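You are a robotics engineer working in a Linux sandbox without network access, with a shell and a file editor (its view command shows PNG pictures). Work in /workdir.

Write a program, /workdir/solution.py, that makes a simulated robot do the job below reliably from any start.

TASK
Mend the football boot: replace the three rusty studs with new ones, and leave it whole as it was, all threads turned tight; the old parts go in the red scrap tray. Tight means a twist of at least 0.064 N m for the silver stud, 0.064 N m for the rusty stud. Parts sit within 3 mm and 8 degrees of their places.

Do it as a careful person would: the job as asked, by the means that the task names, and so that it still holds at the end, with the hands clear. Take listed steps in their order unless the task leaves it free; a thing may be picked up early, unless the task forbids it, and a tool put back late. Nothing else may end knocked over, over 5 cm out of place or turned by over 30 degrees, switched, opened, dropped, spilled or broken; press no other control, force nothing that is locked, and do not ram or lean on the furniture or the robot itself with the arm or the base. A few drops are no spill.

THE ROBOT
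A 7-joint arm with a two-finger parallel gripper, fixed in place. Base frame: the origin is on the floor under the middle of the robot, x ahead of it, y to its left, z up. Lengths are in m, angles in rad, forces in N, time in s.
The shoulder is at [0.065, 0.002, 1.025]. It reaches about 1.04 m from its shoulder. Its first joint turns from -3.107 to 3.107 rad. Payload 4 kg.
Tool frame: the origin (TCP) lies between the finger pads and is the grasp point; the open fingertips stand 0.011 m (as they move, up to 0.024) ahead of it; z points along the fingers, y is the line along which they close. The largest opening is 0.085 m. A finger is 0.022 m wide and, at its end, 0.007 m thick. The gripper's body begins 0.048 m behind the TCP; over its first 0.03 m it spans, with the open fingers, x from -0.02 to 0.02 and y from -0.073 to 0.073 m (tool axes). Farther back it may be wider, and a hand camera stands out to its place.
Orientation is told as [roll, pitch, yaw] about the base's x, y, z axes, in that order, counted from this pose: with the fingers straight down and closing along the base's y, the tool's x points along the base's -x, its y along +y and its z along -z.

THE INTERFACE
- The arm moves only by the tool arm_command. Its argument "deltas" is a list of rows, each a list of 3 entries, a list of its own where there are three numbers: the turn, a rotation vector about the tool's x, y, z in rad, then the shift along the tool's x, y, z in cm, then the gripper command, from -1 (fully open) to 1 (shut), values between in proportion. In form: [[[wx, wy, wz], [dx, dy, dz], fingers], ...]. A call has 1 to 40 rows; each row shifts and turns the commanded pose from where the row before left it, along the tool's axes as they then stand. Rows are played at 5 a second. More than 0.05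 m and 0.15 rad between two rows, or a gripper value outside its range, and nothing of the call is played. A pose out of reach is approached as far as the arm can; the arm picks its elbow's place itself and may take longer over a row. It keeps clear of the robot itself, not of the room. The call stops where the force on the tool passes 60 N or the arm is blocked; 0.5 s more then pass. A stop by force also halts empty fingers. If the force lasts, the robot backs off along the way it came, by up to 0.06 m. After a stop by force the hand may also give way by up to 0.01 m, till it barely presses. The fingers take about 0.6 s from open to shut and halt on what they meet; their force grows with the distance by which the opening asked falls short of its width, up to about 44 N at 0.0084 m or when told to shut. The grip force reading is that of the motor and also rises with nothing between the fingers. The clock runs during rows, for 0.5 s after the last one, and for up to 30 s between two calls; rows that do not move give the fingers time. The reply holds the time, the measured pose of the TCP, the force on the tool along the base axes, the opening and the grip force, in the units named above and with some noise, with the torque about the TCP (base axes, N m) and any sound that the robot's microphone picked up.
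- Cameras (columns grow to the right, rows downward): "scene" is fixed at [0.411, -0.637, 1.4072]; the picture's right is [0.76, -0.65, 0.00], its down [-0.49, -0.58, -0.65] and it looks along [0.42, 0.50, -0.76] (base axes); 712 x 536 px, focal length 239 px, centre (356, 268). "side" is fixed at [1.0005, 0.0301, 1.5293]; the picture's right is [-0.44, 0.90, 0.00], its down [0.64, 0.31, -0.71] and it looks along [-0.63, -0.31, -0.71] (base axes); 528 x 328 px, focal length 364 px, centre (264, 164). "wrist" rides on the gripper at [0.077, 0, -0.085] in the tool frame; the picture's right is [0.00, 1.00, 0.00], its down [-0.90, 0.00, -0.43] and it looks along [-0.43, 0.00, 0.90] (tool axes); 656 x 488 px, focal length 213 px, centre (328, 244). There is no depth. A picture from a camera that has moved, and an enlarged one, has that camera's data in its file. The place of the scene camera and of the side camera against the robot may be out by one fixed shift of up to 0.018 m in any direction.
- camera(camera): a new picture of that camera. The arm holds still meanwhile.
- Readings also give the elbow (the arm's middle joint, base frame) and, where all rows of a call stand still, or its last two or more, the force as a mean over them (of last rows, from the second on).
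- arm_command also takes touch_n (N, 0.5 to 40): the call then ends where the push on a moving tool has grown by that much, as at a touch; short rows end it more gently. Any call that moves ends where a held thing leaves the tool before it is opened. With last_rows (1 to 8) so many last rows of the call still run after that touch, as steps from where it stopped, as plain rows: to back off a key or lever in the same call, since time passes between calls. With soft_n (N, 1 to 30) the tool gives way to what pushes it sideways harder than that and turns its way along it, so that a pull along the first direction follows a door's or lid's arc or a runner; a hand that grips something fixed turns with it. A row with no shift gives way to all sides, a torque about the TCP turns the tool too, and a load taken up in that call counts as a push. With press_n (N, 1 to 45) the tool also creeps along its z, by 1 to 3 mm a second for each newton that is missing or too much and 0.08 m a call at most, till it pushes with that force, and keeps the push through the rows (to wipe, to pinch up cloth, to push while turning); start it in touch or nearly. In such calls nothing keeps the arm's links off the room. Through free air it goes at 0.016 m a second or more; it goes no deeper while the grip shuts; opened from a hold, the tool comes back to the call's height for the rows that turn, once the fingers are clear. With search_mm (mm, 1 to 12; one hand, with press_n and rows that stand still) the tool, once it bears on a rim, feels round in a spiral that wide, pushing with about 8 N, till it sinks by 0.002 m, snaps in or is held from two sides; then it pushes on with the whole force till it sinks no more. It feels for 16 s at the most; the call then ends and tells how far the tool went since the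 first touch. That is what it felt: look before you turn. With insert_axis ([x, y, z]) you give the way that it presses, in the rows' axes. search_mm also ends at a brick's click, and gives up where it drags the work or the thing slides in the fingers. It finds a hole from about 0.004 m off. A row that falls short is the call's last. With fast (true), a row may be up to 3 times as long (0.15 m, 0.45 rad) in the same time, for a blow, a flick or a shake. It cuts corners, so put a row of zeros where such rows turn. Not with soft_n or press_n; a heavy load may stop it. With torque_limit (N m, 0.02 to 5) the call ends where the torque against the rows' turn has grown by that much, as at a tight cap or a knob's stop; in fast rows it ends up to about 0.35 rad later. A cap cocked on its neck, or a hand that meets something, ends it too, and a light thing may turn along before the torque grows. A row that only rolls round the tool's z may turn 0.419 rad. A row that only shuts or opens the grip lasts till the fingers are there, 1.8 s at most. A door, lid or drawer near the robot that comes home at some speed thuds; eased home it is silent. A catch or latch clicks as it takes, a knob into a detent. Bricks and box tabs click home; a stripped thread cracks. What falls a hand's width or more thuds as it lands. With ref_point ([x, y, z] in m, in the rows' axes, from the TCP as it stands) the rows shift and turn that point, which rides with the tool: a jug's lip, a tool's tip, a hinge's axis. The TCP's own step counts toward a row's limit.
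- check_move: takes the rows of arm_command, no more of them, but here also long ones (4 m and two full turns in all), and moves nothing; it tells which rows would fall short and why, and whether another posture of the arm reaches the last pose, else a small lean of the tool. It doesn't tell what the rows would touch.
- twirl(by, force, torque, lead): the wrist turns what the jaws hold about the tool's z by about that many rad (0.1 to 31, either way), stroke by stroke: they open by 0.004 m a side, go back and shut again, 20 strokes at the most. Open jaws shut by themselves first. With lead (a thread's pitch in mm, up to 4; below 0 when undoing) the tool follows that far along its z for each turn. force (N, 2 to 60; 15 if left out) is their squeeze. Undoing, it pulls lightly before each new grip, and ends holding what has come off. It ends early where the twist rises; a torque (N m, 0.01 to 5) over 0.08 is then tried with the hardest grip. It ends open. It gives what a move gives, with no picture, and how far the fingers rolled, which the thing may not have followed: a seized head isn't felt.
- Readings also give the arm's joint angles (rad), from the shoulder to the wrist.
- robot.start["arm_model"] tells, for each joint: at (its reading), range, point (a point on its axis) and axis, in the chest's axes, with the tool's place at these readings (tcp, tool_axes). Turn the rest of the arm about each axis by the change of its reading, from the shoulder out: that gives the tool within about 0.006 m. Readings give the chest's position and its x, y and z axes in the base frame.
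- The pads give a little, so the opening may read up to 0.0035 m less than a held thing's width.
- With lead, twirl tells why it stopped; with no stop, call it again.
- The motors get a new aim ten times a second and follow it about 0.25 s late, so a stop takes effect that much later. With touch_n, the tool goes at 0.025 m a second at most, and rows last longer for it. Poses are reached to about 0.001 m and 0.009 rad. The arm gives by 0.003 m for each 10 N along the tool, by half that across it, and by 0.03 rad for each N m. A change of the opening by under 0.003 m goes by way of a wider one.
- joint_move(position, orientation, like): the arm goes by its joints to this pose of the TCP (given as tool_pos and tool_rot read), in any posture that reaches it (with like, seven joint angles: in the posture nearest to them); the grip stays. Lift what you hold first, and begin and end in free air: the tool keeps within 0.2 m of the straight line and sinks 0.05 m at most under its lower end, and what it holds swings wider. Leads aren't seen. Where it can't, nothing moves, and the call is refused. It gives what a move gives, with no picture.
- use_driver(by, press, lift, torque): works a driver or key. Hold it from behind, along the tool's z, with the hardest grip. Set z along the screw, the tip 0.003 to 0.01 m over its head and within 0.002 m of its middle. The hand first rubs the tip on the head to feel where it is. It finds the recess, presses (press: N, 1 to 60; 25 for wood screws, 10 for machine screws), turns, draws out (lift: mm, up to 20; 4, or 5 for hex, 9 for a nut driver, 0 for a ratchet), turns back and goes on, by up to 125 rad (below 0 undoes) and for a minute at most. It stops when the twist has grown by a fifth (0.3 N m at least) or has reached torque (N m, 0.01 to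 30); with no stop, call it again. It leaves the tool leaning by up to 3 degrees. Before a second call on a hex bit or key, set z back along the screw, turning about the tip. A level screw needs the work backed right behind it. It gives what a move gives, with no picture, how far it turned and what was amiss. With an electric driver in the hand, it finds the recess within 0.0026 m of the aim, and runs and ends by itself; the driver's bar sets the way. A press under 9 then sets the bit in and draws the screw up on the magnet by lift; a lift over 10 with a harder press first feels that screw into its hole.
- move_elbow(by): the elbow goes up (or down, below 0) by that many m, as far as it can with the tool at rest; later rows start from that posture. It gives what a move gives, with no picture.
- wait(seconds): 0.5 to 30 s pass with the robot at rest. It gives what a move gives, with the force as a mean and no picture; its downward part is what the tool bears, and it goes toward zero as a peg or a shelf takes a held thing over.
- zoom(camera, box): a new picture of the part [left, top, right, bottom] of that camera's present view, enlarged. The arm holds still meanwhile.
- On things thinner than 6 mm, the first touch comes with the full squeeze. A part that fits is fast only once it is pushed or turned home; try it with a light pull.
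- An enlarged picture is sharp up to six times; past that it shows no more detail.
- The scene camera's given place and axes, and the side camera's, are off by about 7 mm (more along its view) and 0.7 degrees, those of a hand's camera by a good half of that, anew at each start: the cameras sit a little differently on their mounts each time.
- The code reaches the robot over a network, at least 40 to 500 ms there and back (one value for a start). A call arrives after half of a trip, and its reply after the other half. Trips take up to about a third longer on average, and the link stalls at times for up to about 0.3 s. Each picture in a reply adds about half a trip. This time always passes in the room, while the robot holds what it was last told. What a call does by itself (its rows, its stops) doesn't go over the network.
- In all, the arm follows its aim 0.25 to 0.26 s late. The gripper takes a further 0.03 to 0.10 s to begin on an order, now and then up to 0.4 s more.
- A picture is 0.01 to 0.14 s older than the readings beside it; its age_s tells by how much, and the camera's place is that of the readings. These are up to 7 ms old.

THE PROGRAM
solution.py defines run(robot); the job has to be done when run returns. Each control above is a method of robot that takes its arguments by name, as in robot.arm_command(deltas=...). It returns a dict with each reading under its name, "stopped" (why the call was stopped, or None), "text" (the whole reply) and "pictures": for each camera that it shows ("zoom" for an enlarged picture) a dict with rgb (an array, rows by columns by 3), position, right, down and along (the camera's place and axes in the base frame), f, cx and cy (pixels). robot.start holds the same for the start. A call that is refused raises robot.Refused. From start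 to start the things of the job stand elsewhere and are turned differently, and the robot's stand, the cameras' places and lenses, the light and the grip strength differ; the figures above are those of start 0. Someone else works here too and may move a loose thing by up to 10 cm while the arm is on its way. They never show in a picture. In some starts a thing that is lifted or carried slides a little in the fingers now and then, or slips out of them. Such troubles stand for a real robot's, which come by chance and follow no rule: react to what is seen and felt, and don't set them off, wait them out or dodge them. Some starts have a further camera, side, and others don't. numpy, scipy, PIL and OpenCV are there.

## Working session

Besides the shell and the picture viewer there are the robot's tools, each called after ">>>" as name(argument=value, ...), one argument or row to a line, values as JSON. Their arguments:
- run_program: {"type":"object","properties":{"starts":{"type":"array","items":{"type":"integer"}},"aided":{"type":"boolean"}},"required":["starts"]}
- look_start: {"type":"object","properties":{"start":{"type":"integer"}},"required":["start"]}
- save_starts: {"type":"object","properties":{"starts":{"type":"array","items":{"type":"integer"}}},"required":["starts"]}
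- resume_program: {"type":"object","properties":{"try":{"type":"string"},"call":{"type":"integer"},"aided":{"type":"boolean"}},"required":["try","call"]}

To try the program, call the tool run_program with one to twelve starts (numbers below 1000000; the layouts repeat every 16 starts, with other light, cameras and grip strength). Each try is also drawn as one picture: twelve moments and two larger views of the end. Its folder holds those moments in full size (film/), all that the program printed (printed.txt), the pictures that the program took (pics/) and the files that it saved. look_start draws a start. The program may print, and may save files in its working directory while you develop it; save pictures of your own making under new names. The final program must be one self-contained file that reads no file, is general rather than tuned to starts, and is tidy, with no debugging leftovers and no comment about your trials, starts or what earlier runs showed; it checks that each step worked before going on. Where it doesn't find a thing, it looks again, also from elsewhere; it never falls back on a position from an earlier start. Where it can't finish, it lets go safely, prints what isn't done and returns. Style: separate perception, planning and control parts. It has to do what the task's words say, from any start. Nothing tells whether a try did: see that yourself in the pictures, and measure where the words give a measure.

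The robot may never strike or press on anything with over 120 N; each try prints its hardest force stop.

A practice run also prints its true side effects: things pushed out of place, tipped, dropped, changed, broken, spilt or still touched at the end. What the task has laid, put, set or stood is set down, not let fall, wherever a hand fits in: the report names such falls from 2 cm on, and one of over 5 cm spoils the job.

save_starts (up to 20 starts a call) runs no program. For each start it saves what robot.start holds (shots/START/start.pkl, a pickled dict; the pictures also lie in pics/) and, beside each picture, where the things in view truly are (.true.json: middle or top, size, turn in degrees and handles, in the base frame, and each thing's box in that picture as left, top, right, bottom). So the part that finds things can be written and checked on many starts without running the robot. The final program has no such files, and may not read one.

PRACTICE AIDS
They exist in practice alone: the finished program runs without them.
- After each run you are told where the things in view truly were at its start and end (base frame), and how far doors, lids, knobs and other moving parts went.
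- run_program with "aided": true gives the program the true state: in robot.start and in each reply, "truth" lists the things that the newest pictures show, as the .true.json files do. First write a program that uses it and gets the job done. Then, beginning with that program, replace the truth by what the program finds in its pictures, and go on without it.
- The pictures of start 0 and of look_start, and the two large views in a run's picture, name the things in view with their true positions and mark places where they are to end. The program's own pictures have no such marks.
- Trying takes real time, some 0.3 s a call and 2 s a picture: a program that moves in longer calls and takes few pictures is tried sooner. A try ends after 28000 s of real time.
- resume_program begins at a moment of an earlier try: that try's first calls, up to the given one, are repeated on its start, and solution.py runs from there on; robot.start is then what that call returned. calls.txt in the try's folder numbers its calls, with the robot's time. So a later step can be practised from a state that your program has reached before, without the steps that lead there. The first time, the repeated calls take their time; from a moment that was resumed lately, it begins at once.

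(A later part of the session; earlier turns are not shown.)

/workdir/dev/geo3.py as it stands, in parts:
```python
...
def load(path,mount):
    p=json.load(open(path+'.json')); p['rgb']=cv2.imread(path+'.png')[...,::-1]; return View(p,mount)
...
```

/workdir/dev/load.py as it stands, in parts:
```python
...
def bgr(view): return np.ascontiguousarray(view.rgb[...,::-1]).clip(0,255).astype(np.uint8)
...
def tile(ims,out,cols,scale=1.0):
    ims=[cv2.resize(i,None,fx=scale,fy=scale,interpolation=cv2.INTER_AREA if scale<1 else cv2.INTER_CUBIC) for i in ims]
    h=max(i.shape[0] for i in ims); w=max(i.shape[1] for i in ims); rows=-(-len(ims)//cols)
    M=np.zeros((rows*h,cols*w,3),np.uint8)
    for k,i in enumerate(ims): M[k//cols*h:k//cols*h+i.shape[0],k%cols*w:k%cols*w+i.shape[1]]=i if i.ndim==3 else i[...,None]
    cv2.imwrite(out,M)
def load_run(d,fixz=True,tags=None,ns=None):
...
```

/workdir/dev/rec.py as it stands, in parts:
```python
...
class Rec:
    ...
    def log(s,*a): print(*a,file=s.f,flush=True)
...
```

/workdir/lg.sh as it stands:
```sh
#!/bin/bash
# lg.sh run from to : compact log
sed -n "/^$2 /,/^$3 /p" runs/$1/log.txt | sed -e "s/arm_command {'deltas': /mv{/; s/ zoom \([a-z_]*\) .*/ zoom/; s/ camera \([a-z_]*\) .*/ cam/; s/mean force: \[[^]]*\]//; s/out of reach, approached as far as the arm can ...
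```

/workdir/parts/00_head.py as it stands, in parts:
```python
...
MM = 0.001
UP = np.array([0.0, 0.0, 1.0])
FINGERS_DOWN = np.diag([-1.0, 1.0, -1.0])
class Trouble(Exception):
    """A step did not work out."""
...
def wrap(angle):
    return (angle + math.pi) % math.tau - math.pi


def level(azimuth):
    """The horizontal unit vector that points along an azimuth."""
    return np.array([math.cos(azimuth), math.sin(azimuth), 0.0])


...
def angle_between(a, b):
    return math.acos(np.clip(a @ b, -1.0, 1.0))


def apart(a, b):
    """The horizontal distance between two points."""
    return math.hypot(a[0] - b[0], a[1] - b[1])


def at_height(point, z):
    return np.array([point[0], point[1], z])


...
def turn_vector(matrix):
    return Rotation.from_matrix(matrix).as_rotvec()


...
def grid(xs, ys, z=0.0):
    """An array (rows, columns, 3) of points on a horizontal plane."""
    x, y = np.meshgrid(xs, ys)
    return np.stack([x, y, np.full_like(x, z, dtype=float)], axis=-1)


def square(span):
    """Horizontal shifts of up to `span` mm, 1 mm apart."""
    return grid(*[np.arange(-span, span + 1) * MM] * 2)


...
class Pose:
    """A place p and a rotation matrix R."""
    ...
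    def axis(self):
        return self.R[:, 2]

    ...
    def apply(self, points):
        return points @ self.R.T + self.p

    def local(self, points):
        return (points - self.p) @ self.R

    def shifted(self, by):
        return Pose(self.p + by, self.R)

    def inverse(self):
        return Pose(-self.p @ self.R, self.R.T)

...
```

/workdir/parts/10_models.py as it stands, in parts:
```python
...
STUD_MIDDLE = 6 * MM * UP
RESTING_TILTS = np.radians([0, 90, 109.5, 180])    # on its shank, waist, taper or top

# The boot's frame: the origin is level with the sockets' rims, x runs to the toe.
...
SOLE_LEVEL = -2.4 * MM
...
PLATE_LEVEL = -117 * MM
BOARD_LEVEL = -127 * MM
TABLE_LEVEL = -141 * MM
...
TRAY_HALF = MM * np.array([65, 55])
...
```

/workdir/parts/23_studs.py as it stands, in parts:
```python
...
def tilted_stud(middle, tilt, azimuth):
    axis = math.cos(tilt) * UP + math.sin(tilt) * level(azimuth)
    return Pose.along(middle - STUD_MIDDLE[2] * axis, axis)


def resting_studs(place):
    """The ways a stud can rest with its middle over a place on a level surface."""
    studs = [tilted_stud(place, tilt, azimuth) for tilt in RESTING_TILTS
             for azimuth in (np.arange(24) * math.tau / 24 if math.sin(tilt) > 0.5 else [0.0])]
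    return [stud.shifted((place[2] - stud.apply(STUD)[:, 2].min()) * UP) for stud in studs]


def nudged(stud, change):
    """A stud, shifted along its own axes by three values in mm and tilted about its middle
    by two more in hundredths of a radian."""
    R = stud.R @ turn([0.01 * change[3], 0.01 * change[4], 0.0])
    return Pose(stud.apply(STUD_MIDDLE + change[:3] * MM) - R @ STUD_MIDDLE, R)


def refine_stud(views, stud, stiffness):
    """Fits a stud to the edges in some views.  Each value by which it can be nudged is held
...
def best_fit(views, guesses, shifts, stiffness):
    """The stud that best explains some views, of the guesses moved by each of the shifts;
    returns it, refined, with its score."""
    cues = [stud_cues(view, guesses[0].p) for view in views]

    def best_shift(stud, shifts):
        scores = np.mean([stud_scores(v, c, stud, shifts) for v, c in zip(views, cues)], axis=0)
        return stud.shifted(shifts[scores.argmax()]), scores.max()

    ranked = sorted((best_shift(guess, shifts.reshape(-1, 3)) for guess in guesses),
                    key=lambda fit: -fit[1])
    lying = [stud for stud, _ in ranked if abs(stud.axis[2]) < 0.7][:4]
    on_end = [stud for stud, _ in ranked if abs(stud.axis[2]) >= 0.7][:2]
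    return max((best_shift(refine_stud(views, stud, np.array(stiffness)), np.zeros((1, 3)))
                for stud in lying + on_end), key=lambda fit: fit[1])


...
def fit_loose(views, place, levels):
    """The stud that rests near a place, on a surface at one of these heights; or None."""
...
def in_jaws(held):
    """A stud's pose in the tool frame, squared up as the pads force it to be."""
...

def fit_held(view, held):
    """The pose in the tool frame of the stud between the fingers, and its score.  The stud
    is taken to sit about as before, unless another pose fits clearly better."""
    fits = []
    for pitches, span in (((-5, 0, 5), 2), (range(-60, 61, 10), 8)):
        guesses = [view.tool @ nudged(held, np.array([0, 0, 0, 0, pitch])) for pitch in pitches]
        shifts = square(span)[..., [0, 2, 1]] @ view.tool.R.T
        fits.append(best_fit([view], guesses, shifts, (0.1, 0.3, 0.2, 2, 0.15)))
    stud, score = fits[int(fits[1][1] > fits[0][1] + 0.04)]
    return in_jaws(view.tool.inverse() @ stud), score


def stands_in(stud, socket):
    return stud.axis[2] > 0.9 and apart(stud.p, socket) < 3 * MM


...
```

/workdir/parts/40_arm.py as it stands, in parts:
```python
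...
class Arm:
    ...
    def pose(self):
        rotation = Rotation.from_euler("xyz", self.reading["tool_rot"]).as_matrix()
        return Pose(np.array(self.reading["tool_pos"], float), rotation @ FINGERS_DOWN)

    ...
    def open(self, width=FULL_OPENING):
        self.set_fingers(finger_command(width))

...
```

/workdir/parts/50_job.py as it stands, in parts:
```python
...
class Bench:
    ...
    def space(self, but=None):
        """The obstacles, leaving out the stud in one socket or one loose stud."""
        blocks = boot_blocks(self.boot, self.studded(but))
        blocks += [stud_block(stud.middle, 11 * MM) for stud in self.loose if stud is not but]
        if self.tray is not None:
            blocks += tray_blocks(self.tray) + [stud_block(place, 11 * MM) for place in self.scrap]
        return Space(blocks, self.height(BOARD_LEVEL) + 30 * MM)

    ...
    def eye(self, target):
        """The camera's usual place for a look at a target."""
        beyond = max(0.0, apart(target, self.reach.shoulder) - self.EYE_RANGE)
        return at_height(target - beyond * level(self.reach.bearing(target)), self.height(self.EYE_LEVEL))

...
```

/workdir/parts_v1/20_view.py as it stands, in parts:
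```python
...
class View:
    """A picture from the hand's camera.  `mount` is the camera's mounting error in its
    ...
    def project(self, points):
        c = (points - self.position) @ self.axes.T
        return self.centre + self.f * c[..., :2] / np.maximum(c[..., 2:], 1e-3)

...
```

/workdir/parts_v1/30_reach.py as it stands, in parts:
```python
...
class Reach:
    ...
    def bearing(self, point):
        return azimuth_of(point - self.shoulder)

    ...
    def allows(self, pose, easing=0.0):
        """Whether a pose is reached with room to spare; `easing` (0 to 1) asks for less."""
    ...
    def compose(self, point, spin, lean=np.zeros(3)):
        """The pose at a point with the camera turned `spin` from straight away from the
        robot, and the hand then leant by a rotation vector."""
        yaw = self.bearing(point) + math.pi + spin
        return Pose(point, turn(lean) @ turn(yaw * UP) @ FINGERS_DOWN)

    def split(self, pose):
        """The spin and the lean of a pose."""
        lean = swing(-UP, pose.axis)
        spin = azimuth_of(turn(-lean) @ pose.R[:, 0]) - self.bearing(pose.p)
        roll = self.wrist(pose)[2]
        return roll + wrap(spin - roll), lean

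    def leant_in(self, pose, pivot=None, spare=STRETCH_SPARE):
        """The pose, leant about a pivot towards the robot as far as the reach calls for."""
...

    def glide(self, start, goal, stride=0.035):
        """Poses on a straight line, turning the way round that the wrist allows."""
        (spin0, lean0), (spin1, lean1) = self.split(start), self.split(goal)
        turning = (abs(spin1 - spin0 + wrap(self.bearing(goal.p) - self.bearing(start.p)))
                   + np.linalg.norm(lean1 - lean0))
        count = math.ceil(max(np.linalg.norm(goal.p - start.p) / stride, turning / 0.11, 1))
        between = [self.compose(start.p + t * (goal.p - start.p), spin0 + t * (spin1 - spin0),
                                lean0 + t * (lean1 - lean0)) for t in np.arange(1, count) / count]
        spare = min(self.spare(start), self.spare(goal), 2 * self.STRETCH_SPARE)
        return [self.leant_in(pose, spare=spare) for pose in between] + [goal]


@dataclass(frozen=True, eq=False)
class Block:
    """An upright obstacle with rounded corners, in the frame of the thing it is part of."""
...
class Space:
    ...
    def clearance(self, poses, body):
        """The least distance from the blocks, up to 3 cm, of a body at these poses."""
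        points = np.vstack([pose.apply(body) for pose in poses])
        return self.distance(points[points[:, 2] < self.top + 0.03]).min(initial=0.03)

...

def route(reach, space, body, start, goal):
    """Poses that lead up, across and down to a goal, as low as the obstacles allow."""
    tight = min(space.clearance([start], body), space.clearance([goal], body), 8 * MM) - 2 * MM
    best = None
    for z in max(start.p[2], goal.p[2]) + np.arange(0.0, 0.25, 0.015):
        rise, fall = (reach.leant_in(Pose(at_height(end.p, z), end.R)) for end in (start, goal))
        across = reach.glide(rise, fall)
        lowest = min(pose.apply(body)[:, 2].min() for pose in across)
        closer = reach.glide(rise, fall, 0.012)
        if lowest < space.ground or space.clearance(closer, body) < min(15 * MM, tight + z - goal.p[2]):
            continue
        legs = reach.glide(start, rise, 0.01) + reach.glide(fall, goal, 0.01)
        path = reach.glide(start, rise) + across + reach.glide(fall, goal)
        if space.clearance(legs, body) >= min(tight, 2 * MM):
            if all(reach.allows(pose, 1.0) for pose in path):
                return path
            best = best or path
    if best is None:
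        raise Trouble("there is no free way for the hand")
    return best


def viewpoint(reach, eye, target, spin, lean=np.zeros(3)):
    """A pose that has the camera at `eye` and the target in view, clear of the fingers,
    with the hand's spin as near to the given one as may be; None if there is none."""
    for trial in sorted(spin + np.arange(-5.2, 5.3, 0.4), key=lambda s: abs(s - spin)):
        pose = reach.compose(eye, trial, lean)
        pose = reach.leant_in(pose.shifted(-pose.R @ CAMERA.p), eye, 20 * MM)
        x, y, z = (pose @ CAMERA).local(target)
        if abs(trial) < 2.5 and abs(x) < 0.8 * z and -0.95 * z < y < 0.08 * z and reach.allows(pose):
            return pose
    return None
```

```bash
cd /workdir; n=$(grep -B1 "fit_held 0.70 p \[4" runs/017_start53/log.txt | grep zoom | cut -d' ' -f1); echo $n; ./lg.sh 017_start53 $((n-8)) $((n+16)) full | cut -c1-220 | grep -v "^   e"
cat > dev/t25.py <<EOF
exec(open('/workdir/dev/load.py').read())
boot,V=load_run('017_start53',tags=['measure_hold','insert'],ns=($n-10,$n+20))
ims=[]
for v in V:
    T=[t for t in v.truth if 'stud' in t['name']]; t=min(T,key=lambda t:np.linalg.norm(np.array(t['centre'])-v.tool.p))
    print(v.n,v.tag,v.tool.local(np.array(t['centre']))/MM,t,v.opening)
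    ims.append(bgr(v))
boot,V=load_run('017_start53',ns=(690,708))
for v in V:
    if v.tag in('inspect','pick_up','measure_hold'): ims.append(bgr(v))
tile(ims,'v/a.png',3,0.7)
EOF
python3 dev/t25.py
```

```text
802
794 mv{14} t 2168.1 [0.0706 -0.5021 0.8163] [-0.005 0.002 1.571] w 0.0305 F [0.3 -0.4 -0.8] q [-1.492 0.712 0.103 1.625 -0.099 0.808 0.068] 
795 zoom
  = fit_again 0.65 moved [-0.3 0.4 0.0] [67.9 -502.8 766.8] tilt 0.0 true s d=[-0.1 0.2 0.8] tilt 0 0.2s
796 mv{1} t 2169.7 [0.0678 -0.5022 0.8169] [-0.003 0.003 1.571] w 0.0305 F [0.1 0.2 -0.7] q [-1.496 0.71 0.103 1.627 -0.098 0.808 0.072] 
797 arm_command {T 'deltas': 9} t 2172.3 [0.0674 -0.5029 0.7849] [0.0 -0.005 1.571] w 0.0305 F [-0.4 -0.1 -0.3] q [-1.494 0.77 0.103 1.637 -0.105 0.745 0.075] 
798 mv{2} t 2173.7 [0.0674 -0.5028 0.785] [0.0 -0.004 1.571] w 0.018 F [-0.4 0.6 0.4] q [-1.494 0.768 0.103 1.637 -0.105 0.745 0.075] 
799 mv{5} t 2175.4 [0.0669 -0.5043 0.8177] [0.0 -0.004 1.571] w 0.018 F [-0.3 0.5 -0.9] q [-1.491 0.716 0.112 1.611 -0.099 0.824 0.072] 
>> measure_hold []
800 zoom
  = fit_held 0.75 p [-0.8 -0.0 25.4] was [0.1 -0.0 24.2] slant 0.018 was 0.004 [66.9 -503.3 798.3] tilt 0.8 true s d=[-0.1 0.7 -0.7] tilt 1 0.7s
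>> bring_new []
  = plan_placement ('upright' [296.4 -382.2 881.4] np.float64(2.09)) 0.1s
801 mv{12} t 2179.9 [0.2995 -0.3826 0.9459] [-0.002 -0.017 2.098] w 0.018 F [0.3 0.6 -0.3] q [-1.052 0.445 -0.054 1.621 0.024 1.093 -0.052] 
>> measure_hold []
802 zoom
  = fit_held 0.70 p [4.4 -0.0 23.4] was [-0.8 -0.0 25.4] slant 0.105 was 0.018 [301.3 -385.6 928.4] tilt 5.1 true s d=[1.3 -3.6 4.4] tilt 0 0.5s
>> insert [2 2.094]
803 zoom
  = fit_boot 0.98 n 265 moved [0.0 0.1 0.0] 0.02 at [343.3 -380.8 881.4] 0.1s
>> lower ['upright' [0.296 -0.382 0.881] 2.094]
804 arm_command {T 'deltas': 9} t 2184.2 [0.295 -0.3802 0.9149] [0.003 -0.103 2.096] w 0.018 F [0.3 0.2 -0.1] q [-1.049 0.529 -0.045 1.597 0.024 1.119 -0.049] stopped in row 9: the force on the tool changed by as much as
805 arm_command {T 'deltas': 1} t 2185.2 [0.296 -0.38 0.9148] [0.003 -0.103 2.096] w 0.018 F [-0.7 -0.6 0.4] q [-1.047 0.529 -0.045 1.597 0.024 1.119 -0.051] 
806 arm_command {T 'deltas': 15} t 2186.8 [0.2951 -0.3803 0.9146] [0.003 -0.103 2.096] w 0.018 F [-1.1 1.0 0.7] q [-1.049 0.531 -0.044 1.597 0.024 1.119 -0.049] stopped in row 4: the force on the tool changed by as much 
807 arm_command {T 'deltas': 14} t 2188.3 [0.2951 -0.3815 0.9148] [0.003 -0.103 2.096] w 0.018 F [-0.8 -0.5 0.9] q [-1.049 0.532 -0.044 1.593 0.024 1.121 -0.047] stopped in row 4: the force on the tool changed by as much
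  = lower 3.7 0.0s
!! insert something is in the way over a socket
!! bring_new something is in the way over a socket
>> recover []
808 mv{4} t 2189.9 [0.2957 -0.3826 0.947] [-0.005 -0.108 2.096] w 0.018 F [-0.6 -0.1 -0.2] q [-1.054 0.501 -0.042 1.531 0.012 1.22 -0.035] 
>> bring_new []
>> look_at_boot []
809 mv{4} t 2191.5 [0.2933 -0.3194 0.9707] [-0.002 0.0 2.288] w 0.018 F [0.3 0.4 0.0] q [-1.019 0.288 -0.096 1.775 0.03 1.079 0.059] 
810 cam
811 zoom
  = fit_boot 1.00 n 298 moved [-0.7 -0.2 0.0] -0.03 at [343.1 -381.1 881.4] 0.1s
  = plan_placement ('upright' [296.2 -382.3 881.4] np.float64(2.09)) 0.1s
812 mv{5} t 2194.4 [0.2961 -0.3827 0.9421] [0.0 -0.106 2.091] w 0.0003 F [0.0 -0.1 0.2] q [-1.037 0.503 -0.019 1.543 0.007 1.203 -0.035] heard: thud
>> measure_hold []
!! measure_hold the stud has slipped out of the fingers
!! bring_new the stud has slipped out of the fingers
>> recover []
813 mv{2} t 2195.8 [0.296 -0.3823 0.9419] [0.0 -0.105 2.091] w 0.03 F [-0.4 0.4 0.3] q [-1.035 0.501 -0.019 1.546 0.007 1.199 -0.037] 
>> fetch []
>> search ['silver' 1 [0.296 -0.383 0.942]]
>> look_at_boot []
814 mv{4} t 2197.3 [0.294 -0.324 0.9721] [-0.004 0.002 2.288] w 0.03 F [0.0 -0.4 0.3] q [-1.009 0.295 -0.073 1.759 0.019 1.087 0.075] 
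815 cam
816 zoom
  = fit_boot 0.98 n 290 moved [-0.5 -0.2 0.0] 0.27 at [343.3 -381.0 881.4] 0.1s
>> survey ['' 'silver' [0.296 -0.383 0.942]]
817 mv{5} t 2200.3 [0.2177 -0.2716 0.9724] [-0.002 0.0 2.096] w 0.03 F [-0.6 0.1 0.1] q [-1.061 0.106 -0.01 2.004 0.0 1.033 0.005] 
818 zoom
800 measure_hold [-0.2252 -0.1001 18.7011] {'name': 'silver stud', 'centre': [0.067, -0.504, 0.799], 'size': [0.019, 0.019, 0.024], 'yaw': 14.0, 'tilt': 1, 'foot_top_z': [0.786, 0.811]} 0.018
802 measure_hold [ 0.1053 -0.6902 21.9028] {'name': 'silver stud', 'centre': [0.3, -0.382, 0.924], 'size': [0.019, 0.019, 0.024], 'yaw': 45.0, 'tilt': 0, 'foot_top_z': [0.912, 0.936]} 0.018
803 insert [ 0.1053 -0.6902 21.9028] {'name': 'silver stud', 'centre': [0.3, -0.382, 0.924], 'size': [0.019, 0.019, 0.024], 'yaw': 45.0, 'tilt': 0, 'foot_top_z': [0.912, 0.936]} 0.018
```

View /workdir/v/a.png

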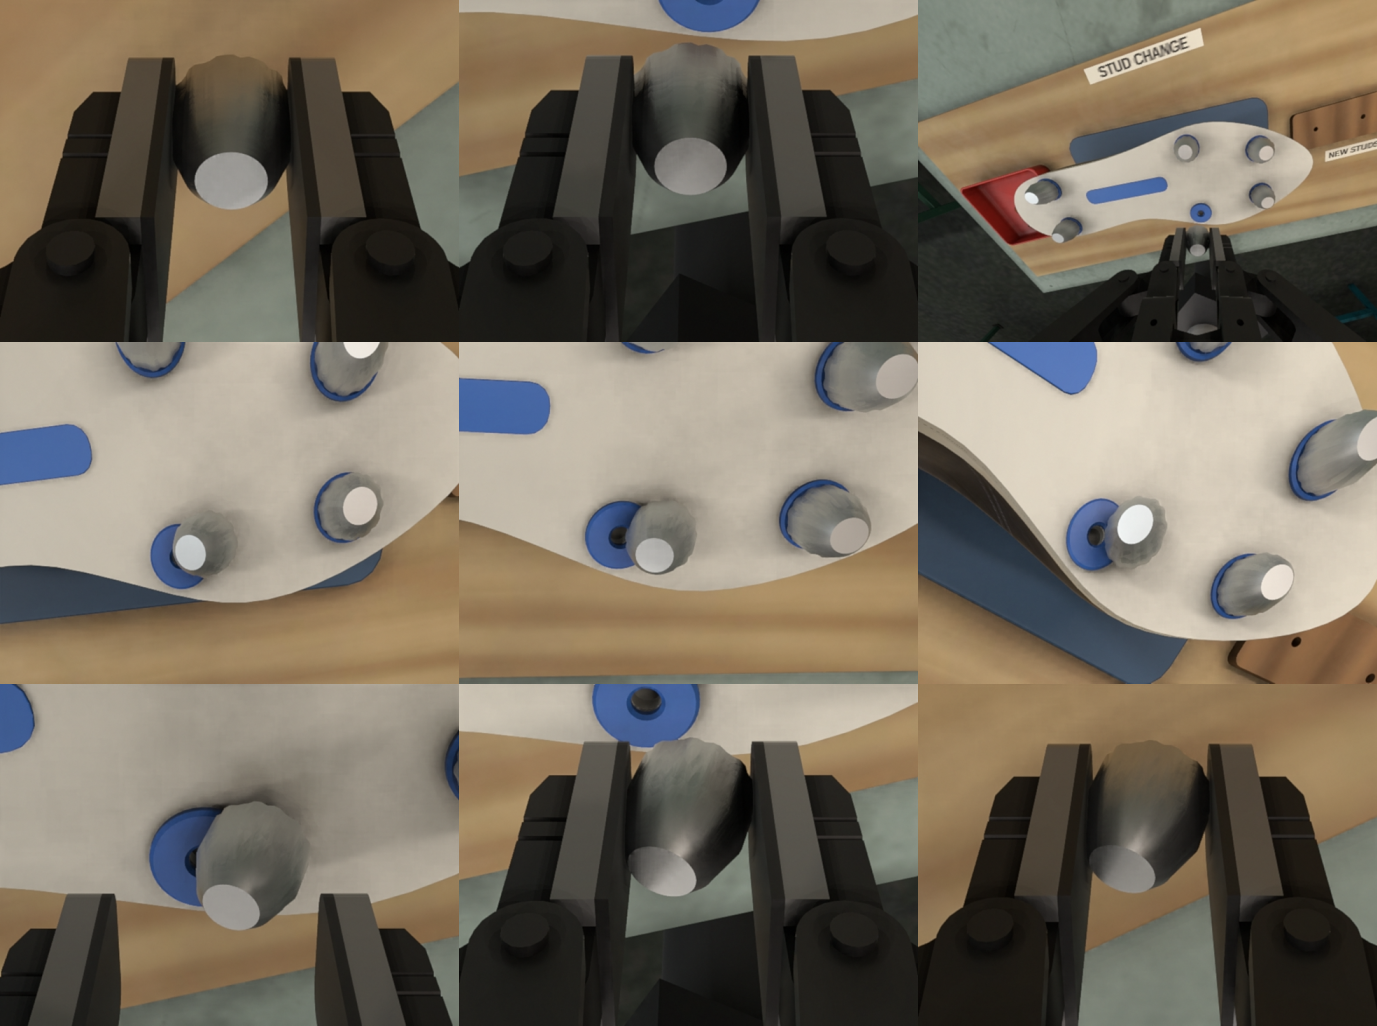

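```bash
cd /workdir; cat > dev/t26.py <<'EOF'
exec(open('/workdir/dev/load.py').read())
import re
D=[]
for d in sorted(glob.glob('runs/01[4-7]_start*')):
    run=os.path.basename(d)
    L=open(d+'/log.txt').read().split('\n'); info={}
    for a,b in zip(L,L[1:]):
        if b.startswith('  = fit_held') and ' zoom ' in a:
            m=re.match(r'  = fit_held (\S+) p (\[.*?\]) was (\[.*?\]) slant (\S+) was (\S+)',b)
            if m: info[int(a.split()[0])]=(float(m[1]),eval(m[2]),eval(m[3]),float(m[4]),float(m[5]))
    if not info: continue
    boot,V=load_run(run,tags=['measure_hold'])
    for v in V:
        if v.n not in info or not v.truth: continue
        T=[t for t in v.truth if 'stud' in t['name']]
        if not T: continue
        t=min(T,key=lambda t:np.linalg.norm(np.array(t['centre'])-v.tool.apply(0.02*UP)))
        pic=dict(v.picture); pic['rgb']=cv2.imencode('.png',pic['rgb'])[1]
        A=np.array([pic[k] for k in('right','down','along')])
        mount=np.concatenate([(v.position-np.array(pic['position']))@A.T,turn_vector(v.axes@A.T)])
        D.append(dict(run=run,n=v.n,pic=pic,mount=mount,tool=(v.tool.p,v.tool.R),w=v.opening,t=t,info=info[v.n],loc=v.tool.local(np.array(t['centre']))/MM))
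pickle.dump(D,open('v/held.pkl','wb')); print(len(D))
for a,b in zip(D,D[1:]):
    if a['run']==b['run'] and np.allclose(a['info'][1],b['info'][2],atol=0.11) and np.linalg.norm(a['loc']-b['loc'])>1.9:
        g=-UP@b['tool'][1]
        print(b['run'],b['n'],b['t']['name'],np.round(a['loc'],1),'->',np.round(b['loc'],1),'g',np.round(g,2),'tilt',a['t']['tilt'],b['t']['tilt'],'fit',b['info'])
EOF
python3 dev/t26.py
```

```text
480
014_start45 234 silver stud [ 0.5  0.1 18. ] -> [ 0.7 -0.1 20.8] g [0.1  0.03 0.99] tilt 0 2 fit (0.69, [0.3, 0.0, 26.9], [-0.0, 0.0, 24.1], 0.087, 0.099)
014_start45 293 silver stud [-0.   0.2 18.7] -> [-0.3  0.6 20.7] g [-0.01  0.    1.  ] tilt 2 2 fit (0.71, [-1.1, 0.0, 26.3], [-0.5, 0.0, 25.3], 0.003, 0.002)
015_start39 313 silver stud [-0.9 -0.5 18.9] -> [-1.1 -0.1 20.8] g [0. 0. 1.] tilt 1 1 fit (0.64, [-1.5, 0.0, 27.2], [-1.0, 0.0, 25.0], 0.001, 0.006)
015_start41 393 silver stud [ 1.  -0.3 17.2] -> [ 0.8  0.1 19.1] g [-0.  0.  1.] tilt 1 0 fit (0.6, [0.4, -0.0, 25.2], [-0.3, -0.0, 23.8], 0.001, 0.001)
016_start36 192 rusty stud [-0.8  1.  17.6] -> [-0.3 -0.9 18.7] g [-0.  0.  1.] tilt 0 0 fit (0.62, [-1.4, -0.0, 24.9], [-0.8, 0.0, 24.0], 0.001, 0.002)
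016_start37 395 silver stud [-7.3 -0.1 16.9] -> [-6.1 -0.  19.1] g [0.62 0.   0.79] tilt 3 1 fit (0.65, [-3.7, 0.0, 24.4], [-5.2, 0.0, 21.9], 0.659, 0.664)
016_start44 265 silver stud [ 1.2  0.1 16.8] -> [ 1.1  0.2 19.5] g [ 0.02 -0.    1.  ] tilt 2 0 fit (0.79, [0.8, -0.0, 26.0], [1.1, -0.0, 23.4], 0.029, 0.015)
016_start45 280 silver stud [-3.8 -0.2 21.2] -> [-3.6  0.  25.1] g [-0. -0.  1.] tilt 1 4 fit (0.76, [-4.3, -0.0, 30.5], [-4.1, -0.0, 27.2], 0.01, 0.008)
016_start45 331 silver stud [-0.6  0.2 18.2] -> [-1.4  0.5 20.7] g [-0.  0.  1.] tilt 2 2 fit (0.73, [-1.9, -0.0, 25.8], [-1.7, 0.0, 23.7], 0.004, 0.0)
016_start45 341 silver stud [-1.4  0.5 20.7] -> [-2.2  0.4 17.9] g [-0.  0.  1.] tilt 2 0 fit (0.74, [-2.2, -0.0, 23.5], [-1.9, -0.0, 25.8], 0.003, 0.004)
016_start47 222 silver stud [ 0.5 -0.4 17.9] -> [ 0.  -0.2 19.9] g [ 0. -0.  1.] tilt 0 0 fit (0.71, [-0.7, -0.0, 26.3], [-1.1, 0.0, 23.9], 0.002, 0.005)
016_start48 1107 rusty stud [-0.4 -0.  16.5] -> [ 0.7 -0.2 20.1] g [-0.  0.  1.] tilt 0 1 fit (0.6, [0.3, -0.0, 26.9], [-1.0, -0.0, 23.9], 0.01, 0.012)
016_start48 1613 silver stud [-0.6 -0.4 16.8] -> [-0.3  0.1 14.3] g [0.14 0.01 0.99] tilt 1 1 fit (0.76, [-0.7, -0.0, 21.3], [-0.2, -0.0, 23.3], 0.155, 0.159)
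016_start48 1619 silver stud [-0.3  0.1 14.3] -> [-1.5 -0.  16.9] g [0.15 0.   0.99] tilt 1 0 fit (0.69, [-1.4, -0.0, 23.8], [-0.7, -0.0, 21.3], 0.157, 0.155)
016_start57 219 rusty stud [-1.7  0.4 18.2] -> [-0.5 -0.7 24.4] g [ 0.   -0.01  1.  ] tilt 0 1 fit (0.58, [-1.2, -0.0, 30.1], [-2.4, 0.0, 24.3], 0.012, 0.002)
017_start53 802 silver stud [-0.2 -0.1 18.7] -> [ 0.1 -0.7 21.9] g [0.02 0.   1.  ] tilt 1 0 fit (0.7, [4.4, -0.0, 23.4], [-0.8, -0.0, 25.4], 0.105, 0.018)
017_start61 1169 silver stud [ 1.4  0.4 19.2] -> [ 1.2 -1.6 19.5] g [0.01 0.   1.  ] tilt 2 2 fit (0.59, [0.3, -0.0, 25.4], [0.5, 0.0, 25.8], 0.004, 0.013)
```

```bash
cd /workdir; cat > dev/t27.py <<'EOF'
exec(open('/workdir/dev/load.py').read())
D=[d for d in pickle.load(open('v/held.pkl','rb')) if d['info'][4]<0.035 and d['t']['tilt']<6]
def mk(d):
    pic=dict(d['pic'],rgb=cv2.imdecode(d['pic']['rgb'],1))
    return View(pic,d['mount'],Pose(*d['tool']),d['w'])
def fit2(view,held,stiff=(0.1,0.3,0.2,2,0.15)):
    slid=(np.arange(-3,9)[:,None,None]*MM*-UP+np.arange(-1,2)[:,None]*MM*view.tool.R[:,0])
    fits=[]
    for pitches,shifts in (((-5,0,5),slid),(range(-60,61,10),square(8)[...,[0,2,1]]@view.tool.R.T)):
        guesses=[view.tool@nudged(held,np.array([0,0,0,0,pitch])) for pitch in pitches]
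        fits.append(best_fit([view],guesses,shifts,stiff))
    stud,score=fits[int(fits[1][1]>fits[0][1]+0.04)]
    return in_jaws(view.tool.inverse()@stud),score
D=[d for k,d in enumerate(D) if k%3==0 or abs(d['loc'][2]+6-d['info'][2][2])>1.5]
print(len(D))
for name,f in (('old',fit_held),('new',fit2),('stiff',lambda v,h:fit2(v,h,(0.5,0.3,0.2,2,0.3)))):
    E=[]
    for d in D:
        v=mk(d); held=in_jaws(Pose(np.array(d['info'][2])*MM,FINGERS_DOWN))
        h,s=f(v,held); e=h.apply(STUD_MIDDLE)/MM-d['loc']; E.append([e[0],e[2],math.degrees(angle_between((v.tool@h).axis,UP))-d['t']['tilt'],s])
        if np.abs(E[-1][:2]).max()>2.2: print('  ',d['run'],d['n'],np.round(E[-1],2))
    E=np.array(E); print(name,E.mean(0),E.std(0),np.abs(E).max(0))
EOF
python3 dev/t27.py
```

```text
131
   017_start53 802 [ 3.72 -4.44  5.08  0.7 ]
old [-0.7841  0.3032 -0.1825  0.6877] [0.6347 0.6092 1.0177 0.0506] [3.7175 4.4388 5.0797 0.7939]
   017_start53 802 [ 2.03 -2.75  3.38  0.71]
new [-0.7969  0.3165 -0.1952  0.6878] [0.5567 0.518  0.9576 0.0507] [2.0321 2.7485 3.7184 0.7939]
stiff [-0.805   0.3302 -0.1803  0.688 ] [0.5059 0.4584 0.9306 0.0507] [1.8861 1.35   3.6389 0.794 ]
```

```bash
cd /workdir; python3 - <<'EOF'
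p='parts/23_studs.py'; s=open(p).read()
a=s.index('def fit_held'); b=s.index('def stands_in')
s=s[:a]+'''def fit_held(view, held):
    """The pose in the tool frame of the stud between the fingers, and its score.  The stud
    is taken to sit as before or to have slid down, unless another pose fits clearly better."""
    slides = grid(np.arange(-1, 2), np.arange(-3, 9)) @ [view.tool.R[:, 0], -UP, UP] * MM
    anywhere = square(8) @ view.tool.R.T[[0, 2, 1]]
    fits = []
    for pitches, shifts in (((-5, 0, 5), slides), (range(-60, 61, 10), anywhere)):
        guesses = [view.tool @ nudged(held, np.array([0, 0, 0, 0, pitch])) for pitch in pitches]
        fits.append(best_fit([view], guesses, shifts, (0.5, 0.3, 0.2, 2, 0.3)))
    stud, score = fits[int(fits[1][1] > fits[0][1] + 0.04)]
    return in_jaws(view.tool.inverse() @ stud), score


'''+s[b:]
open(p,'w').write(s)
EOF
sed -i "s/for name,f in (('old',fit_held),.*/for name,f in (('now',fit_held),):/" dev/t27.py; python3 dev/t27.py; cat dev/t19.py dev/t20.py; ls v/insp_* | wc -l
```

```text
131
now [-0.805   0.3302 -0.1803  0.688 ] [0.5059 0.4584 0.9306 0.0507] [1.8861 1.35   3.6389 0.794 ]
# dataset of inspections: refit and store small crops of the views
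exec(open('/workdir/dev/load.py').read())
import re
def groups(d):
    G=[];cur=None
    for l in open(f'/workdir/runs/{d}/log.txt'):
        if l.startswith('>> inspect'): cur=dict(place=np.array(eval(l[11:])[0]),ns=[])
        elif cur is not None and ' zoom inspect' in l: cur['ns'].append(int(l.split()[0]))
        elif cur is not None and '= fit_loose' in l:
            m=re.search(r'fit_loose (\d) views ([\d.-]+) (\[.*?\]) tilt',l); cur['old']=float(m[2]); cur['at']=np.array(eval(m[3]))*MM; G.append(cur); cur=None
    return G
for d in sys.argv[1:]:
    out=[]; rec=pickle.load(open(f'/workdir/runs/{d}/rec.pkl','rb')); P={r['n']:r for r in rec['pics']}
    cal=[l for l in open(f'/workdir/runs/{d}/log.txt') if '= calibrate (' in l]; c=eval(cal[-1].split('calibrate')[1].rsplit(' ',1)[0]); z=c[1][2]*MM; mount=np.array(c[3])*MM
    seen=[]
    for g in groups(d):
        rs=[P[n] for n in g['ns']]
        T=[t for r in rs for t in (r['truth'] or []) if 'stud' in t['name'] and apart(t['centre'],g['place'])<0.016 and abs(t['centre'][2]-g['place'][2])<0.04]
        if not T and (g['old']<0.2 or any(apart(g['place'],s)<0.008 for s in seen)): continue
        seen.append(g['place']); V=[]
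        for r in rs:
            tool=Pose(np.array(r['p']),Rotation.from_euler('xyz',r['rot']).as_matrix()@FINGERS_DOWN)
            V.append(View(dict(r['pic'],rgb=cv2.imdecode(r['jpg'],1)),mount,tool,r['w']))
        lv=[z+l for l in ((SOLE_LEVEL,) if g['place'][2]>0.85 else (TABLE_LEVEL,BOARD_LEVEL,PLATE_LEVEL))]
        s,sc=fit_loose(V,g['place'],lv); small=[]
        for v,r in zip(V,rs):
            u=np.round(v.project(s.apply(STUD_MIDDLE))).astype(int); x0,y0=np.clip(u-130,0,[656-260,488-260])
            small.append((dict(r['pic'],rgb=v.rgb[y0:y0+260,x0:x0+260].astype(np.uint8),cx=r['pic']['cx']-x0,cy=r['pic']['cy']-y0),mount,(v.tool.p,v.tool.R),r['w']))
        out.append(dict(run=d,place=g['place'],true=T[0] if T else None,stud=(s.p,s.R),score=sc,views=small,levels=lv))
    pickle.dump(out,open(f'/workdir/v/insp_{d}.pkl','wb')); print(d,len(out),flush=True)
exec(open('/workdir/dev/load.py').read())
def dataset():
    D=[]
    for f in sorted(glob.glob('/workdir/v/insp_*.pkl')):
        for e in pickle.load(open(f,'rb')):
            e['V']=[View(p,m,Pose(*t),w) for p,m,t,w in e['views']]; e['s']=Pose(*e['stud']); D.append(e)
    return D
def feats(e):
    s=e['s']; F=[]
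    for v in e['V']:
        cues=stud_cues(v,s.p); sc=stud_scores(v,cues,s,np.zeros((1,3)))[0]
        sh=square(12)[::2,::2].reshape(-1,3); sh=sh[np.linalg.norm(sh,axis=1)>4*MM]
        others=stud_scores(v,cues,s,sh)
        P,N=outline(v,s.apply(STUD),1*MM); px=v.project(P); k=v.scale(s.p)*MM
        en=np.linalg.norm(cues[...,:2],axis=2)
        out=np.mean([sample(en,px+N*d*k) for d in (2,3,4,5,6)])
        g=v.project(s.apply(STUD_MIDDLE))+square(14)[...,:2].reshape(-1,2)/MM*k; ins=covered(v,s.apply(HEAD),g,-1*k)
        rgb=sample(v.rgb,g[ins]); ring=np.median(sample(v.rgb,px+N*6*k),axis=0)
        F.append([sc,np.percentile(others,95),out,np.percentile(rgb.min(axis=1),98),np.percentile(rgb.max(axis=1),10),ring.min()])
    F=np.array(F); return np.r_[F[:,0].mean(),F[:,0].min(),F[:,1:].mean(axis=0)]
if __name__=='__main__':
    D=dataset()
    for e in D: e['f']=feats(e)
    T=sorted([e for e in D if e['true']],key=lambda e:e['score']); F=sorted([e for e in D if not e['true']],key=lambda e:-e['score'])
    np.set_printoptions(precision=2)
    print(len(T),len(F),'score min others outside bright dark ring')
    for e in T[:12]+F[:14]: print(e['run'][-2:],'T' if e['true'] else 'F',e['f'],round(math.degrees(angle_between(e['s'].axis,UP))))
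    for name,fn in dict(score=lambda f:f[0],peak=lambda f:f[0]-f[2],half=lambda f:f[0]-.5*f[3],outs=lambda f:f[0]-f[3]).items():
        t=np.sort([fn(e['f']) for e in T]); f=np.sort([fn(e['f']) for e in F])[::-1]; print(name,t[:6],np.median(t).round(2),f[:6])
    tile([crop(e['V'][0],e['s'].apply(STUD_MIDDLE),size=110) for e in T[:10]+F[:20]],'/workdir/v/a.png',10)
22
```

```bash
cd /workdir; cat > dev/t28.py <<'EOF'
# true inspections of run 017 -> v/insp_017*.pkl
exec(open('/workdir/dev/load.py').read())
def groups(d):
    G=[];cur=None
    for l in open(f'/workdir/runs/{d}/log.txt'):
        if l.startswith('>> inspect'): cur=dict(place=np.array(eval(l[11:])[0]),ns=[]); G.append(cur)
        elif cur is not None and ' zoom inspect' in l: cur['ns'].append(int(l.split()[0]))
    return [g for g in G if len(g['ns'])>1]
for d in sys.argv[1:]:
    out=[]; rec=pickle.load(open(f'/workdir/runs/{d}/rec.pkl','rb')); P={r['n']:r for r in rec['pics']}
    cal=[l for l in open(f'/workdir/runs/{d}/log.txt') if '= calibrate (' in l]; c=eval(cal[-1].split('calibrate')[1].rsplit(' ',1)[0]); z=c[1][2]*MM; mount=np.array(c[3])*MM
    seen=[]
    for g in groups(d):
        rs=[P[n] for n in g['ns']]
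        T=[t for r in rs for t in (r['truth'] or []) if 'stud' in t['name'] and apart(t['centre'],g['place'])<0.016 and abs(t['centre'][2]-g['place'][2])<0.04]
        if not T or any(np.linalg.norm(np.array(T[0]['centre'])-s)<0.002 for s in seen): continue
        if T[0]['tilt']<3 and len(out)>0: continue
        seen.append(np.array(T[0]['centre'])); small=[]
        lv=[z+l for l in ((SOLE_LEVEL,) if g['place'][2]>0.85 else (TABLE_LEVEL,BOARD_LEVEL,PLATE_LEVEL))]
        for r in rs:
            tool=Pose(np.array(r['p']),Rotation.from_euler('xyz',r['rot']).as_matrix()@FINGERS_DOWN)
            v=View(dict(r['pic'],rgb=cv2.imdecode(r['jpg'],1)),mount,tool,r['w'])
            u=np.round(v.project(seen[-1])).astype(int); x0,y0=np.clip(u-130,0,[656-260,488-260])
            small.append((dict(r['pic'],rgb=v.rgb[y0:y0+260,x0:x0+260].astype(np.uint8),cx=r['pic']['cx']-x0,cy=r['pic']['cy']-y0),mount,(v.tool.p,v.tool.R),r['w']))
        out.append(dict(run=d,place=g['place'],true=T[0],stud=(seen[-1],np.eye(3)),score=0,views=small,levels=lv))
    pickle.dump(out,open(f'/workdir/v/insp_{d}.pkl','wb')); print(d,[e['true']['tilt'] for e in out],flush=True)
    del rec,P
EOF
python3 dev/t28.py $(ls runs | grep ^017)
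cat > dev/t29.py <<'EOF'
__name__='x'
exec(open('/workdir/dev/t20.py').read())
def entries():
    for f in sorted(glob.glob('/workdir/v/insp_*.pkl')):
        for e in pickle.load(open(f,'rb')):
            e['V']=[View(p,m,Pose(*t),w) for p,m,t,w in e['views']]; yield e
t0=time.time(); n=0; E=[]; fp=0
for k,e in enumerate(entries()):
    if len(sys.argv)>1 and not (e['true'] and e['true']['tilt']>3): continue
    s=fit_loose(e['V'],e['place'],e['levels']); n+=1
    if not e['true']:
        if s is not None: fp+=1; print('FALSE',e['run'],e['place'],round(math.degrees(angle_between(s.axis,UP))))
        continue
    if s is None: print('MISS',e['run'],e['true']); continue
    d=(s.apply(STUD_MIDDLE)-e['true']['centre'])/MM; dt=math.degrees(angle_between(s.axis,UP))-e['true']['tilt']; E.append([np.linalg.norm(d),abs(dt)])
    if np.linalg.norm(d)>2.5 or abs(dt)>6: print('OFF',e['run'],np.round(d,1),round(dt),e['true']['tilt'])
print(n,'%.1fs each'%((time.time()-t0)/n),np.percentile(E,[50,90,100],axis=0))
EOF
python3 dev/t29.py odd
```

```text
017_start49 [0, 177]
017_start50 [0, 90]
017_start51 [0, 90, 110, 90, 90, 90, 110, 90, 110, 110]
017_start52 [0, 90, 105, 90, 90, 90, 90, 90, 110, 90, 90]
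017_start53 [0, 90, 90, 90, 21, 90, 90]
017_start54 [0, 90, 180]
017_start55 [0, 90, 110]
017_start60 [0, 114, 113, 114, 110, 38]
017_start61 [0, 38, 90, 90, 90, 90, 110, 90, 90, 110]
OFF 017_start53 [3.5 4.  0. ] -21 21
MISS 017_start60 {'name': 'rusty stud', 'centre': [0.51, -0.48, 0.757], 'size': [0.019, 0.019, 0.024], 'yaw': 141.0, 'tilt': 114, 'foot_top_z': [0.741, 0.773]}
MISS 017_start60 {'name': 'rusty stud', 'centre': [0.413, -0.436, 0.764], 'size': [0.019, 0.019, 0.024], 'yaw': 2.0, 'tilt': 113, 'foot_top_z': [0.748, 0.781]}
MISS 017_start60 {'name': 'rusty stud', 'centre': [0.517, -0.485, 0.756], 'size': [0.019, 0.019, 0.024], 'yaw': 142.0, 'tilt': 114, 'foot_top_z': [0.74, 0.772]}
MISS 017_start60 {'name': 'silver stud', 'centre': [0.339, -0.271, 0.764], 'size': [0.019, 0.019, 0.024], 'yaw': -113.0, 'tilt': 38, 'foot_top_z': [0.748, 0.781]}
MISS 017_start61 {'name': 'rusty stud', 'centre': [0.686, -0.301, 0.768], 'size': [0.019, 0.019, 0.024], 'yaw': -130.0, 'tilt': 38, 'foot_top_z': [0.753, 0.784]}
65 3.7s each [[ 0.9568  0.    ]
 [ 1.7135  0.5   ]
 [ 5.2726 21.    ]]
```

```bash
cd /workdir; python3 - <<'EOF'
p='parts/10_models.py'; s=open(p).read()
s=s.replace('''RESTING_TILTS = np.radians([0, 90, 109.5, 180])    # on its shank, waist, taper or top
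''','''RESTING_TILTS = np.radians([0, 38, 90, 109.5, 180])    # on its shank, rim, waist, taper or top
PROPPED_TILTS = np.radians([20, 63, 135])              # against some other thing
''')
open(p,'w').write(s)
p='parts/23_studs.py'; s=open(p).read()
s=s.replace('''    studs = [tilted_stud(place, tilt, azimuth) for tilt in RESTING_TILTS
             for azimuth in (np.arange(24) * math.tau / 24 if math.sin(tilt) > 0.5 else [0.0])]
''','''    studs = [tilted_stud(place, tilt, azimuth) for tilt in (*RESTING_TILTS, *PROPPED_TILTS)
             for azimuth in np.linspace(0, math.tau, 1 + int(23.5 * math.sin(tilt)), endpoint=False)]
''')
s=s.replace('''    lying = [stud for stud, _ in ranked if abs(stud.axis[2]) < 0.7][:4]
    on_end = [stud for stud, _ in ranked if abs(stud.axis[2]) >= 0.7][:2]
    return max((best_shift(refine_stud(views, stud, np.array(stiffness)), np.zeros((1, 3)))
                for stud in lying + on_end), key=lambda fit: fit[1])
''','''    lying = [stud for stud, _ in ranked if abs(stud.axis[2]) < 0.5][:4]
    tilted = [stud for stud, _ in ranked if 0.5 <= abs(stud.axis[2]) < 0.97][:3]
    on_end = [stud for stud, _ in ranked if abs(stud.axis[2]) >= 0.97][:2]
    return max((best_shift(refine_stud(views, stud, np.array(stiffness)), np.zeros((1, 3)))
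                for stud in lying + tilted + on_end), key=lambda fit: fit[1])
''')
open(p,'w').write(s)
EOF
(timeout 3000 python3 dev/t29.py > v/t29.out 2>&1 &) ; python3 dev/t27.py
```

```text
131
now [-0.805   0.3302 -0.1803  0.688 ] [0.5059 0.4584 0.9306 0.0507] [1.8861 1.35   3.6389 0.794 ]
```

```bash
cd /workdir; python3 - <<'EOF'
p='parts/30_reach.py'; s=open(p).read()
a=s.index('    def glide(self'); b=s.index('@dataclass(frozen=True, eq=False)\nclass Block')
s=s[:a]+'''    def raised(self, pose, z):
        """The pose at another height, with the hand only as leant as the wrist allows there."""
        spin, lean = self.split(pose)
        trials = (self.leant_in(self.compose(at_height(pose.p, z), spin, share * lean))
                  for share in np.linspace(1, 0, 11))
        return next(filter(lambda trial: self.allows(trial, 0.5), trials),
                    self.leant_in(Pose(at_height(pose.p, z), pose.R)))

    def glide(self, start, goal, stride=0.035):
        """Poses on a way that curves round the robot, turning the way that the wrist allows."""
        begin, end = (np.hstack([apart(pose.p, self.shoulder), self.bearing(pose.p), pose.p[2],
                                 *self.split(pose)]) for pose in (start, goal))
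        change = end - begin
        change[1] = wrap(change[1])
        turning = abs(change[1] + change[3]) + np.linalg.norm(change[4:])
        count = math.ceil(max(np.linalg.norm(goal.p - start.p) / stride, turning / 0.11, 1))
        spare = min(self.spare(start), self.spare(goal), 2 * self.STRETCH_SPARE)
        poses = []
        for t in np.arange(1, count) / count:
            radius, bearing, z, spin, *lean = begin + t * change
            point = at_height(self.shoulder + radius * level(bearing), z)
            poses.append(self.leant_in(self.compose(point, spin, lean), spare=spare))
        return poses + [goal]


'''+s[b:]
a=s.index('def route('); b=s.index('def viewpoint(')
s=s[:a]+'''def way_out(reach, space, body, pose):
    """The nearest pose, back along the fingers, from which the hand can rise past the obstacles."""
    needed = min(space.clearance([pose], body) - 1 * MM, 4 * MM)
    for back in np.arange(0.0, 0.13, 0.015):
        out = reach.leant_in(pose.shifted(-back * pose.axis)) if back else pose
        above = reach.raised(out, max(out.p[2], space.top + 0.03))
        if space.clearance(reach.glide(pose, out, 0.01) + reach.glide(out, above, 0.01), body) > needed:
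            return out
    return pose


def route(reach, space, body, start, goal):
    """Poses that lead out, up, across, down and in to a goal, as low as the obstacles allow."""
    first, last = (way_out(reach, space, body, end) for end in (start, goal))
    tight = min(space.clearance([first, last], body), 8 * MM) - 2 * MM
    best = None
    for z in max(first.p[2], last.p[2]) + np.arange(0.0, 0.25, 0.015):
        rise, fall = (reach.raised(end, z) for end in (first, last))
        lowest = min(pose.apply(body)[:, 2].min() for pose in reach.glide(rise, fall))
        across = reach.glide(rise, fall, 0.012)
        if lowest < space.ground or space.clearance(across, body) < min(15 * MM, tight + z - last.p[2]):
            continue
        legs = reach.glide(first, rise, 0.01) + reach.glide(fall, last, 0.01)
        if space.clearance(legs, body) >= min(tight, 2 * MM):
            stops = [start, first, rise, fall, last, goal]
            path = [pose for a, b in zip(stops, stops[1:]) for pose in reach.glide(a, b)]
            if all(reach.allows(pose, 1.0) for pose in path):
                return path
            best = best or path
    if best is None:
        raise Trouble("there is no free way for the hand")
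    return best


def low_entry(reach, space, body, tray, start, goal):
    """A pose well beside the tray from which the hand can glide in low over the rim to a goal,
    so that it carries nothing high over the tray; None if there is none."""
    goal = reach.leant_in(goal.shifted(8 * MM * UP))
    needed = min(space.clearance([goal], body) - 1 * MM, 10 * MM)
    ring = [goal.shifted(radius * level(a)) for radius in np.arange(0.1, 0.31, 0.04)
            for a in np.arange(24) * math.tau / 24]
    ring.sort(key=lambda pose: apart(pose.p, start.p) - 0.3 * apart(pose.p, reach.shoulder))
    for entry in map(reach.leant_in, ring):
        high_way = tray.local(np.linspace(start.p, entry.p, 20))
        if (np.abs(high_way[:, :2]) - TRAY_HALF).max(axis=1).min() < 0.04 or not reach.allows(entry):
            continue
        low_way = reach.glide(reach.raised(entry, start.p[2]), entry) + reach.glide(entry, goal, 0.012)
        if (space.clearance(low_way, body) > needed
                and min(pose.apply(body)[:, 2].min() for pose in low_way) > space.ground):
            return entry
    return None


'''+s[b:]
open(p,'w').write(s)
EOF
cat v/t29.out; ls dev; sed -n 1,40p dev/t18.py 2>/dev/null | cut -c1-200
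```

```text
base.py
c1.py
d1.py
e1.py
e2.py
e3.py
e4.py
e5.py
e6.py
e7.py
e8.py
e9.py
fake.py
geo.pkl
geo.py
geo2.py
geo3.py
j1.py
lay.py
load.py
rec.py
st.py
t1.py
t10.py
t11.py
t12.py
t13.py
t14.py
t15.py
t16.py
t17.py
t18.py
t19.py
t2.py
t20.py
t21.py
t22.py
t23.py
t24.py
t25.py
t26.py
t27.py
t28.py
t29.py
t3.py
t4.py
t5.py
t6.py
t7.py
t8.py
t9.py
import re,glob,sys,numpy as np
T=[];F=[]
for f in sorted(sum([glob.glob(f'/workdir/runs/{r}_start*/log.txt') for r in sys.argv[1:]],[])):
    for l in open(f):
        m=re.search(r'fit_loose (\d) views ([\d.-]+) (\[.*?\]) tilt ([\d.]+) true (\w) d=(\[.*?\]) tilt (\d+)',l)
        if m and m[1]!='1':
            d=np.linalg.norm(eval(m[6])); e=(float(m[2]),f.split('start')[1].split('/')[0],[round(x) for x in eval(m[3])],round(float(m[4])),m[5],round(d,1),int(m[7]))
            (T if d<6 else F).append(e)
print(len(T),'true; lowest',sorted(T)[:14]); print('median',np.median([t[0] for t in T]))
print(len(F),'false; highest'); seen=[]
for e in sorted(F,reverse=True):
    if e[0]>0.27 and not any(e[1]==s[1] and np.linalg.norm(np.subtract(e[2],s[2]))<15 for s in seen): seen.append(e); print('  ',e[:4],e[5])
```

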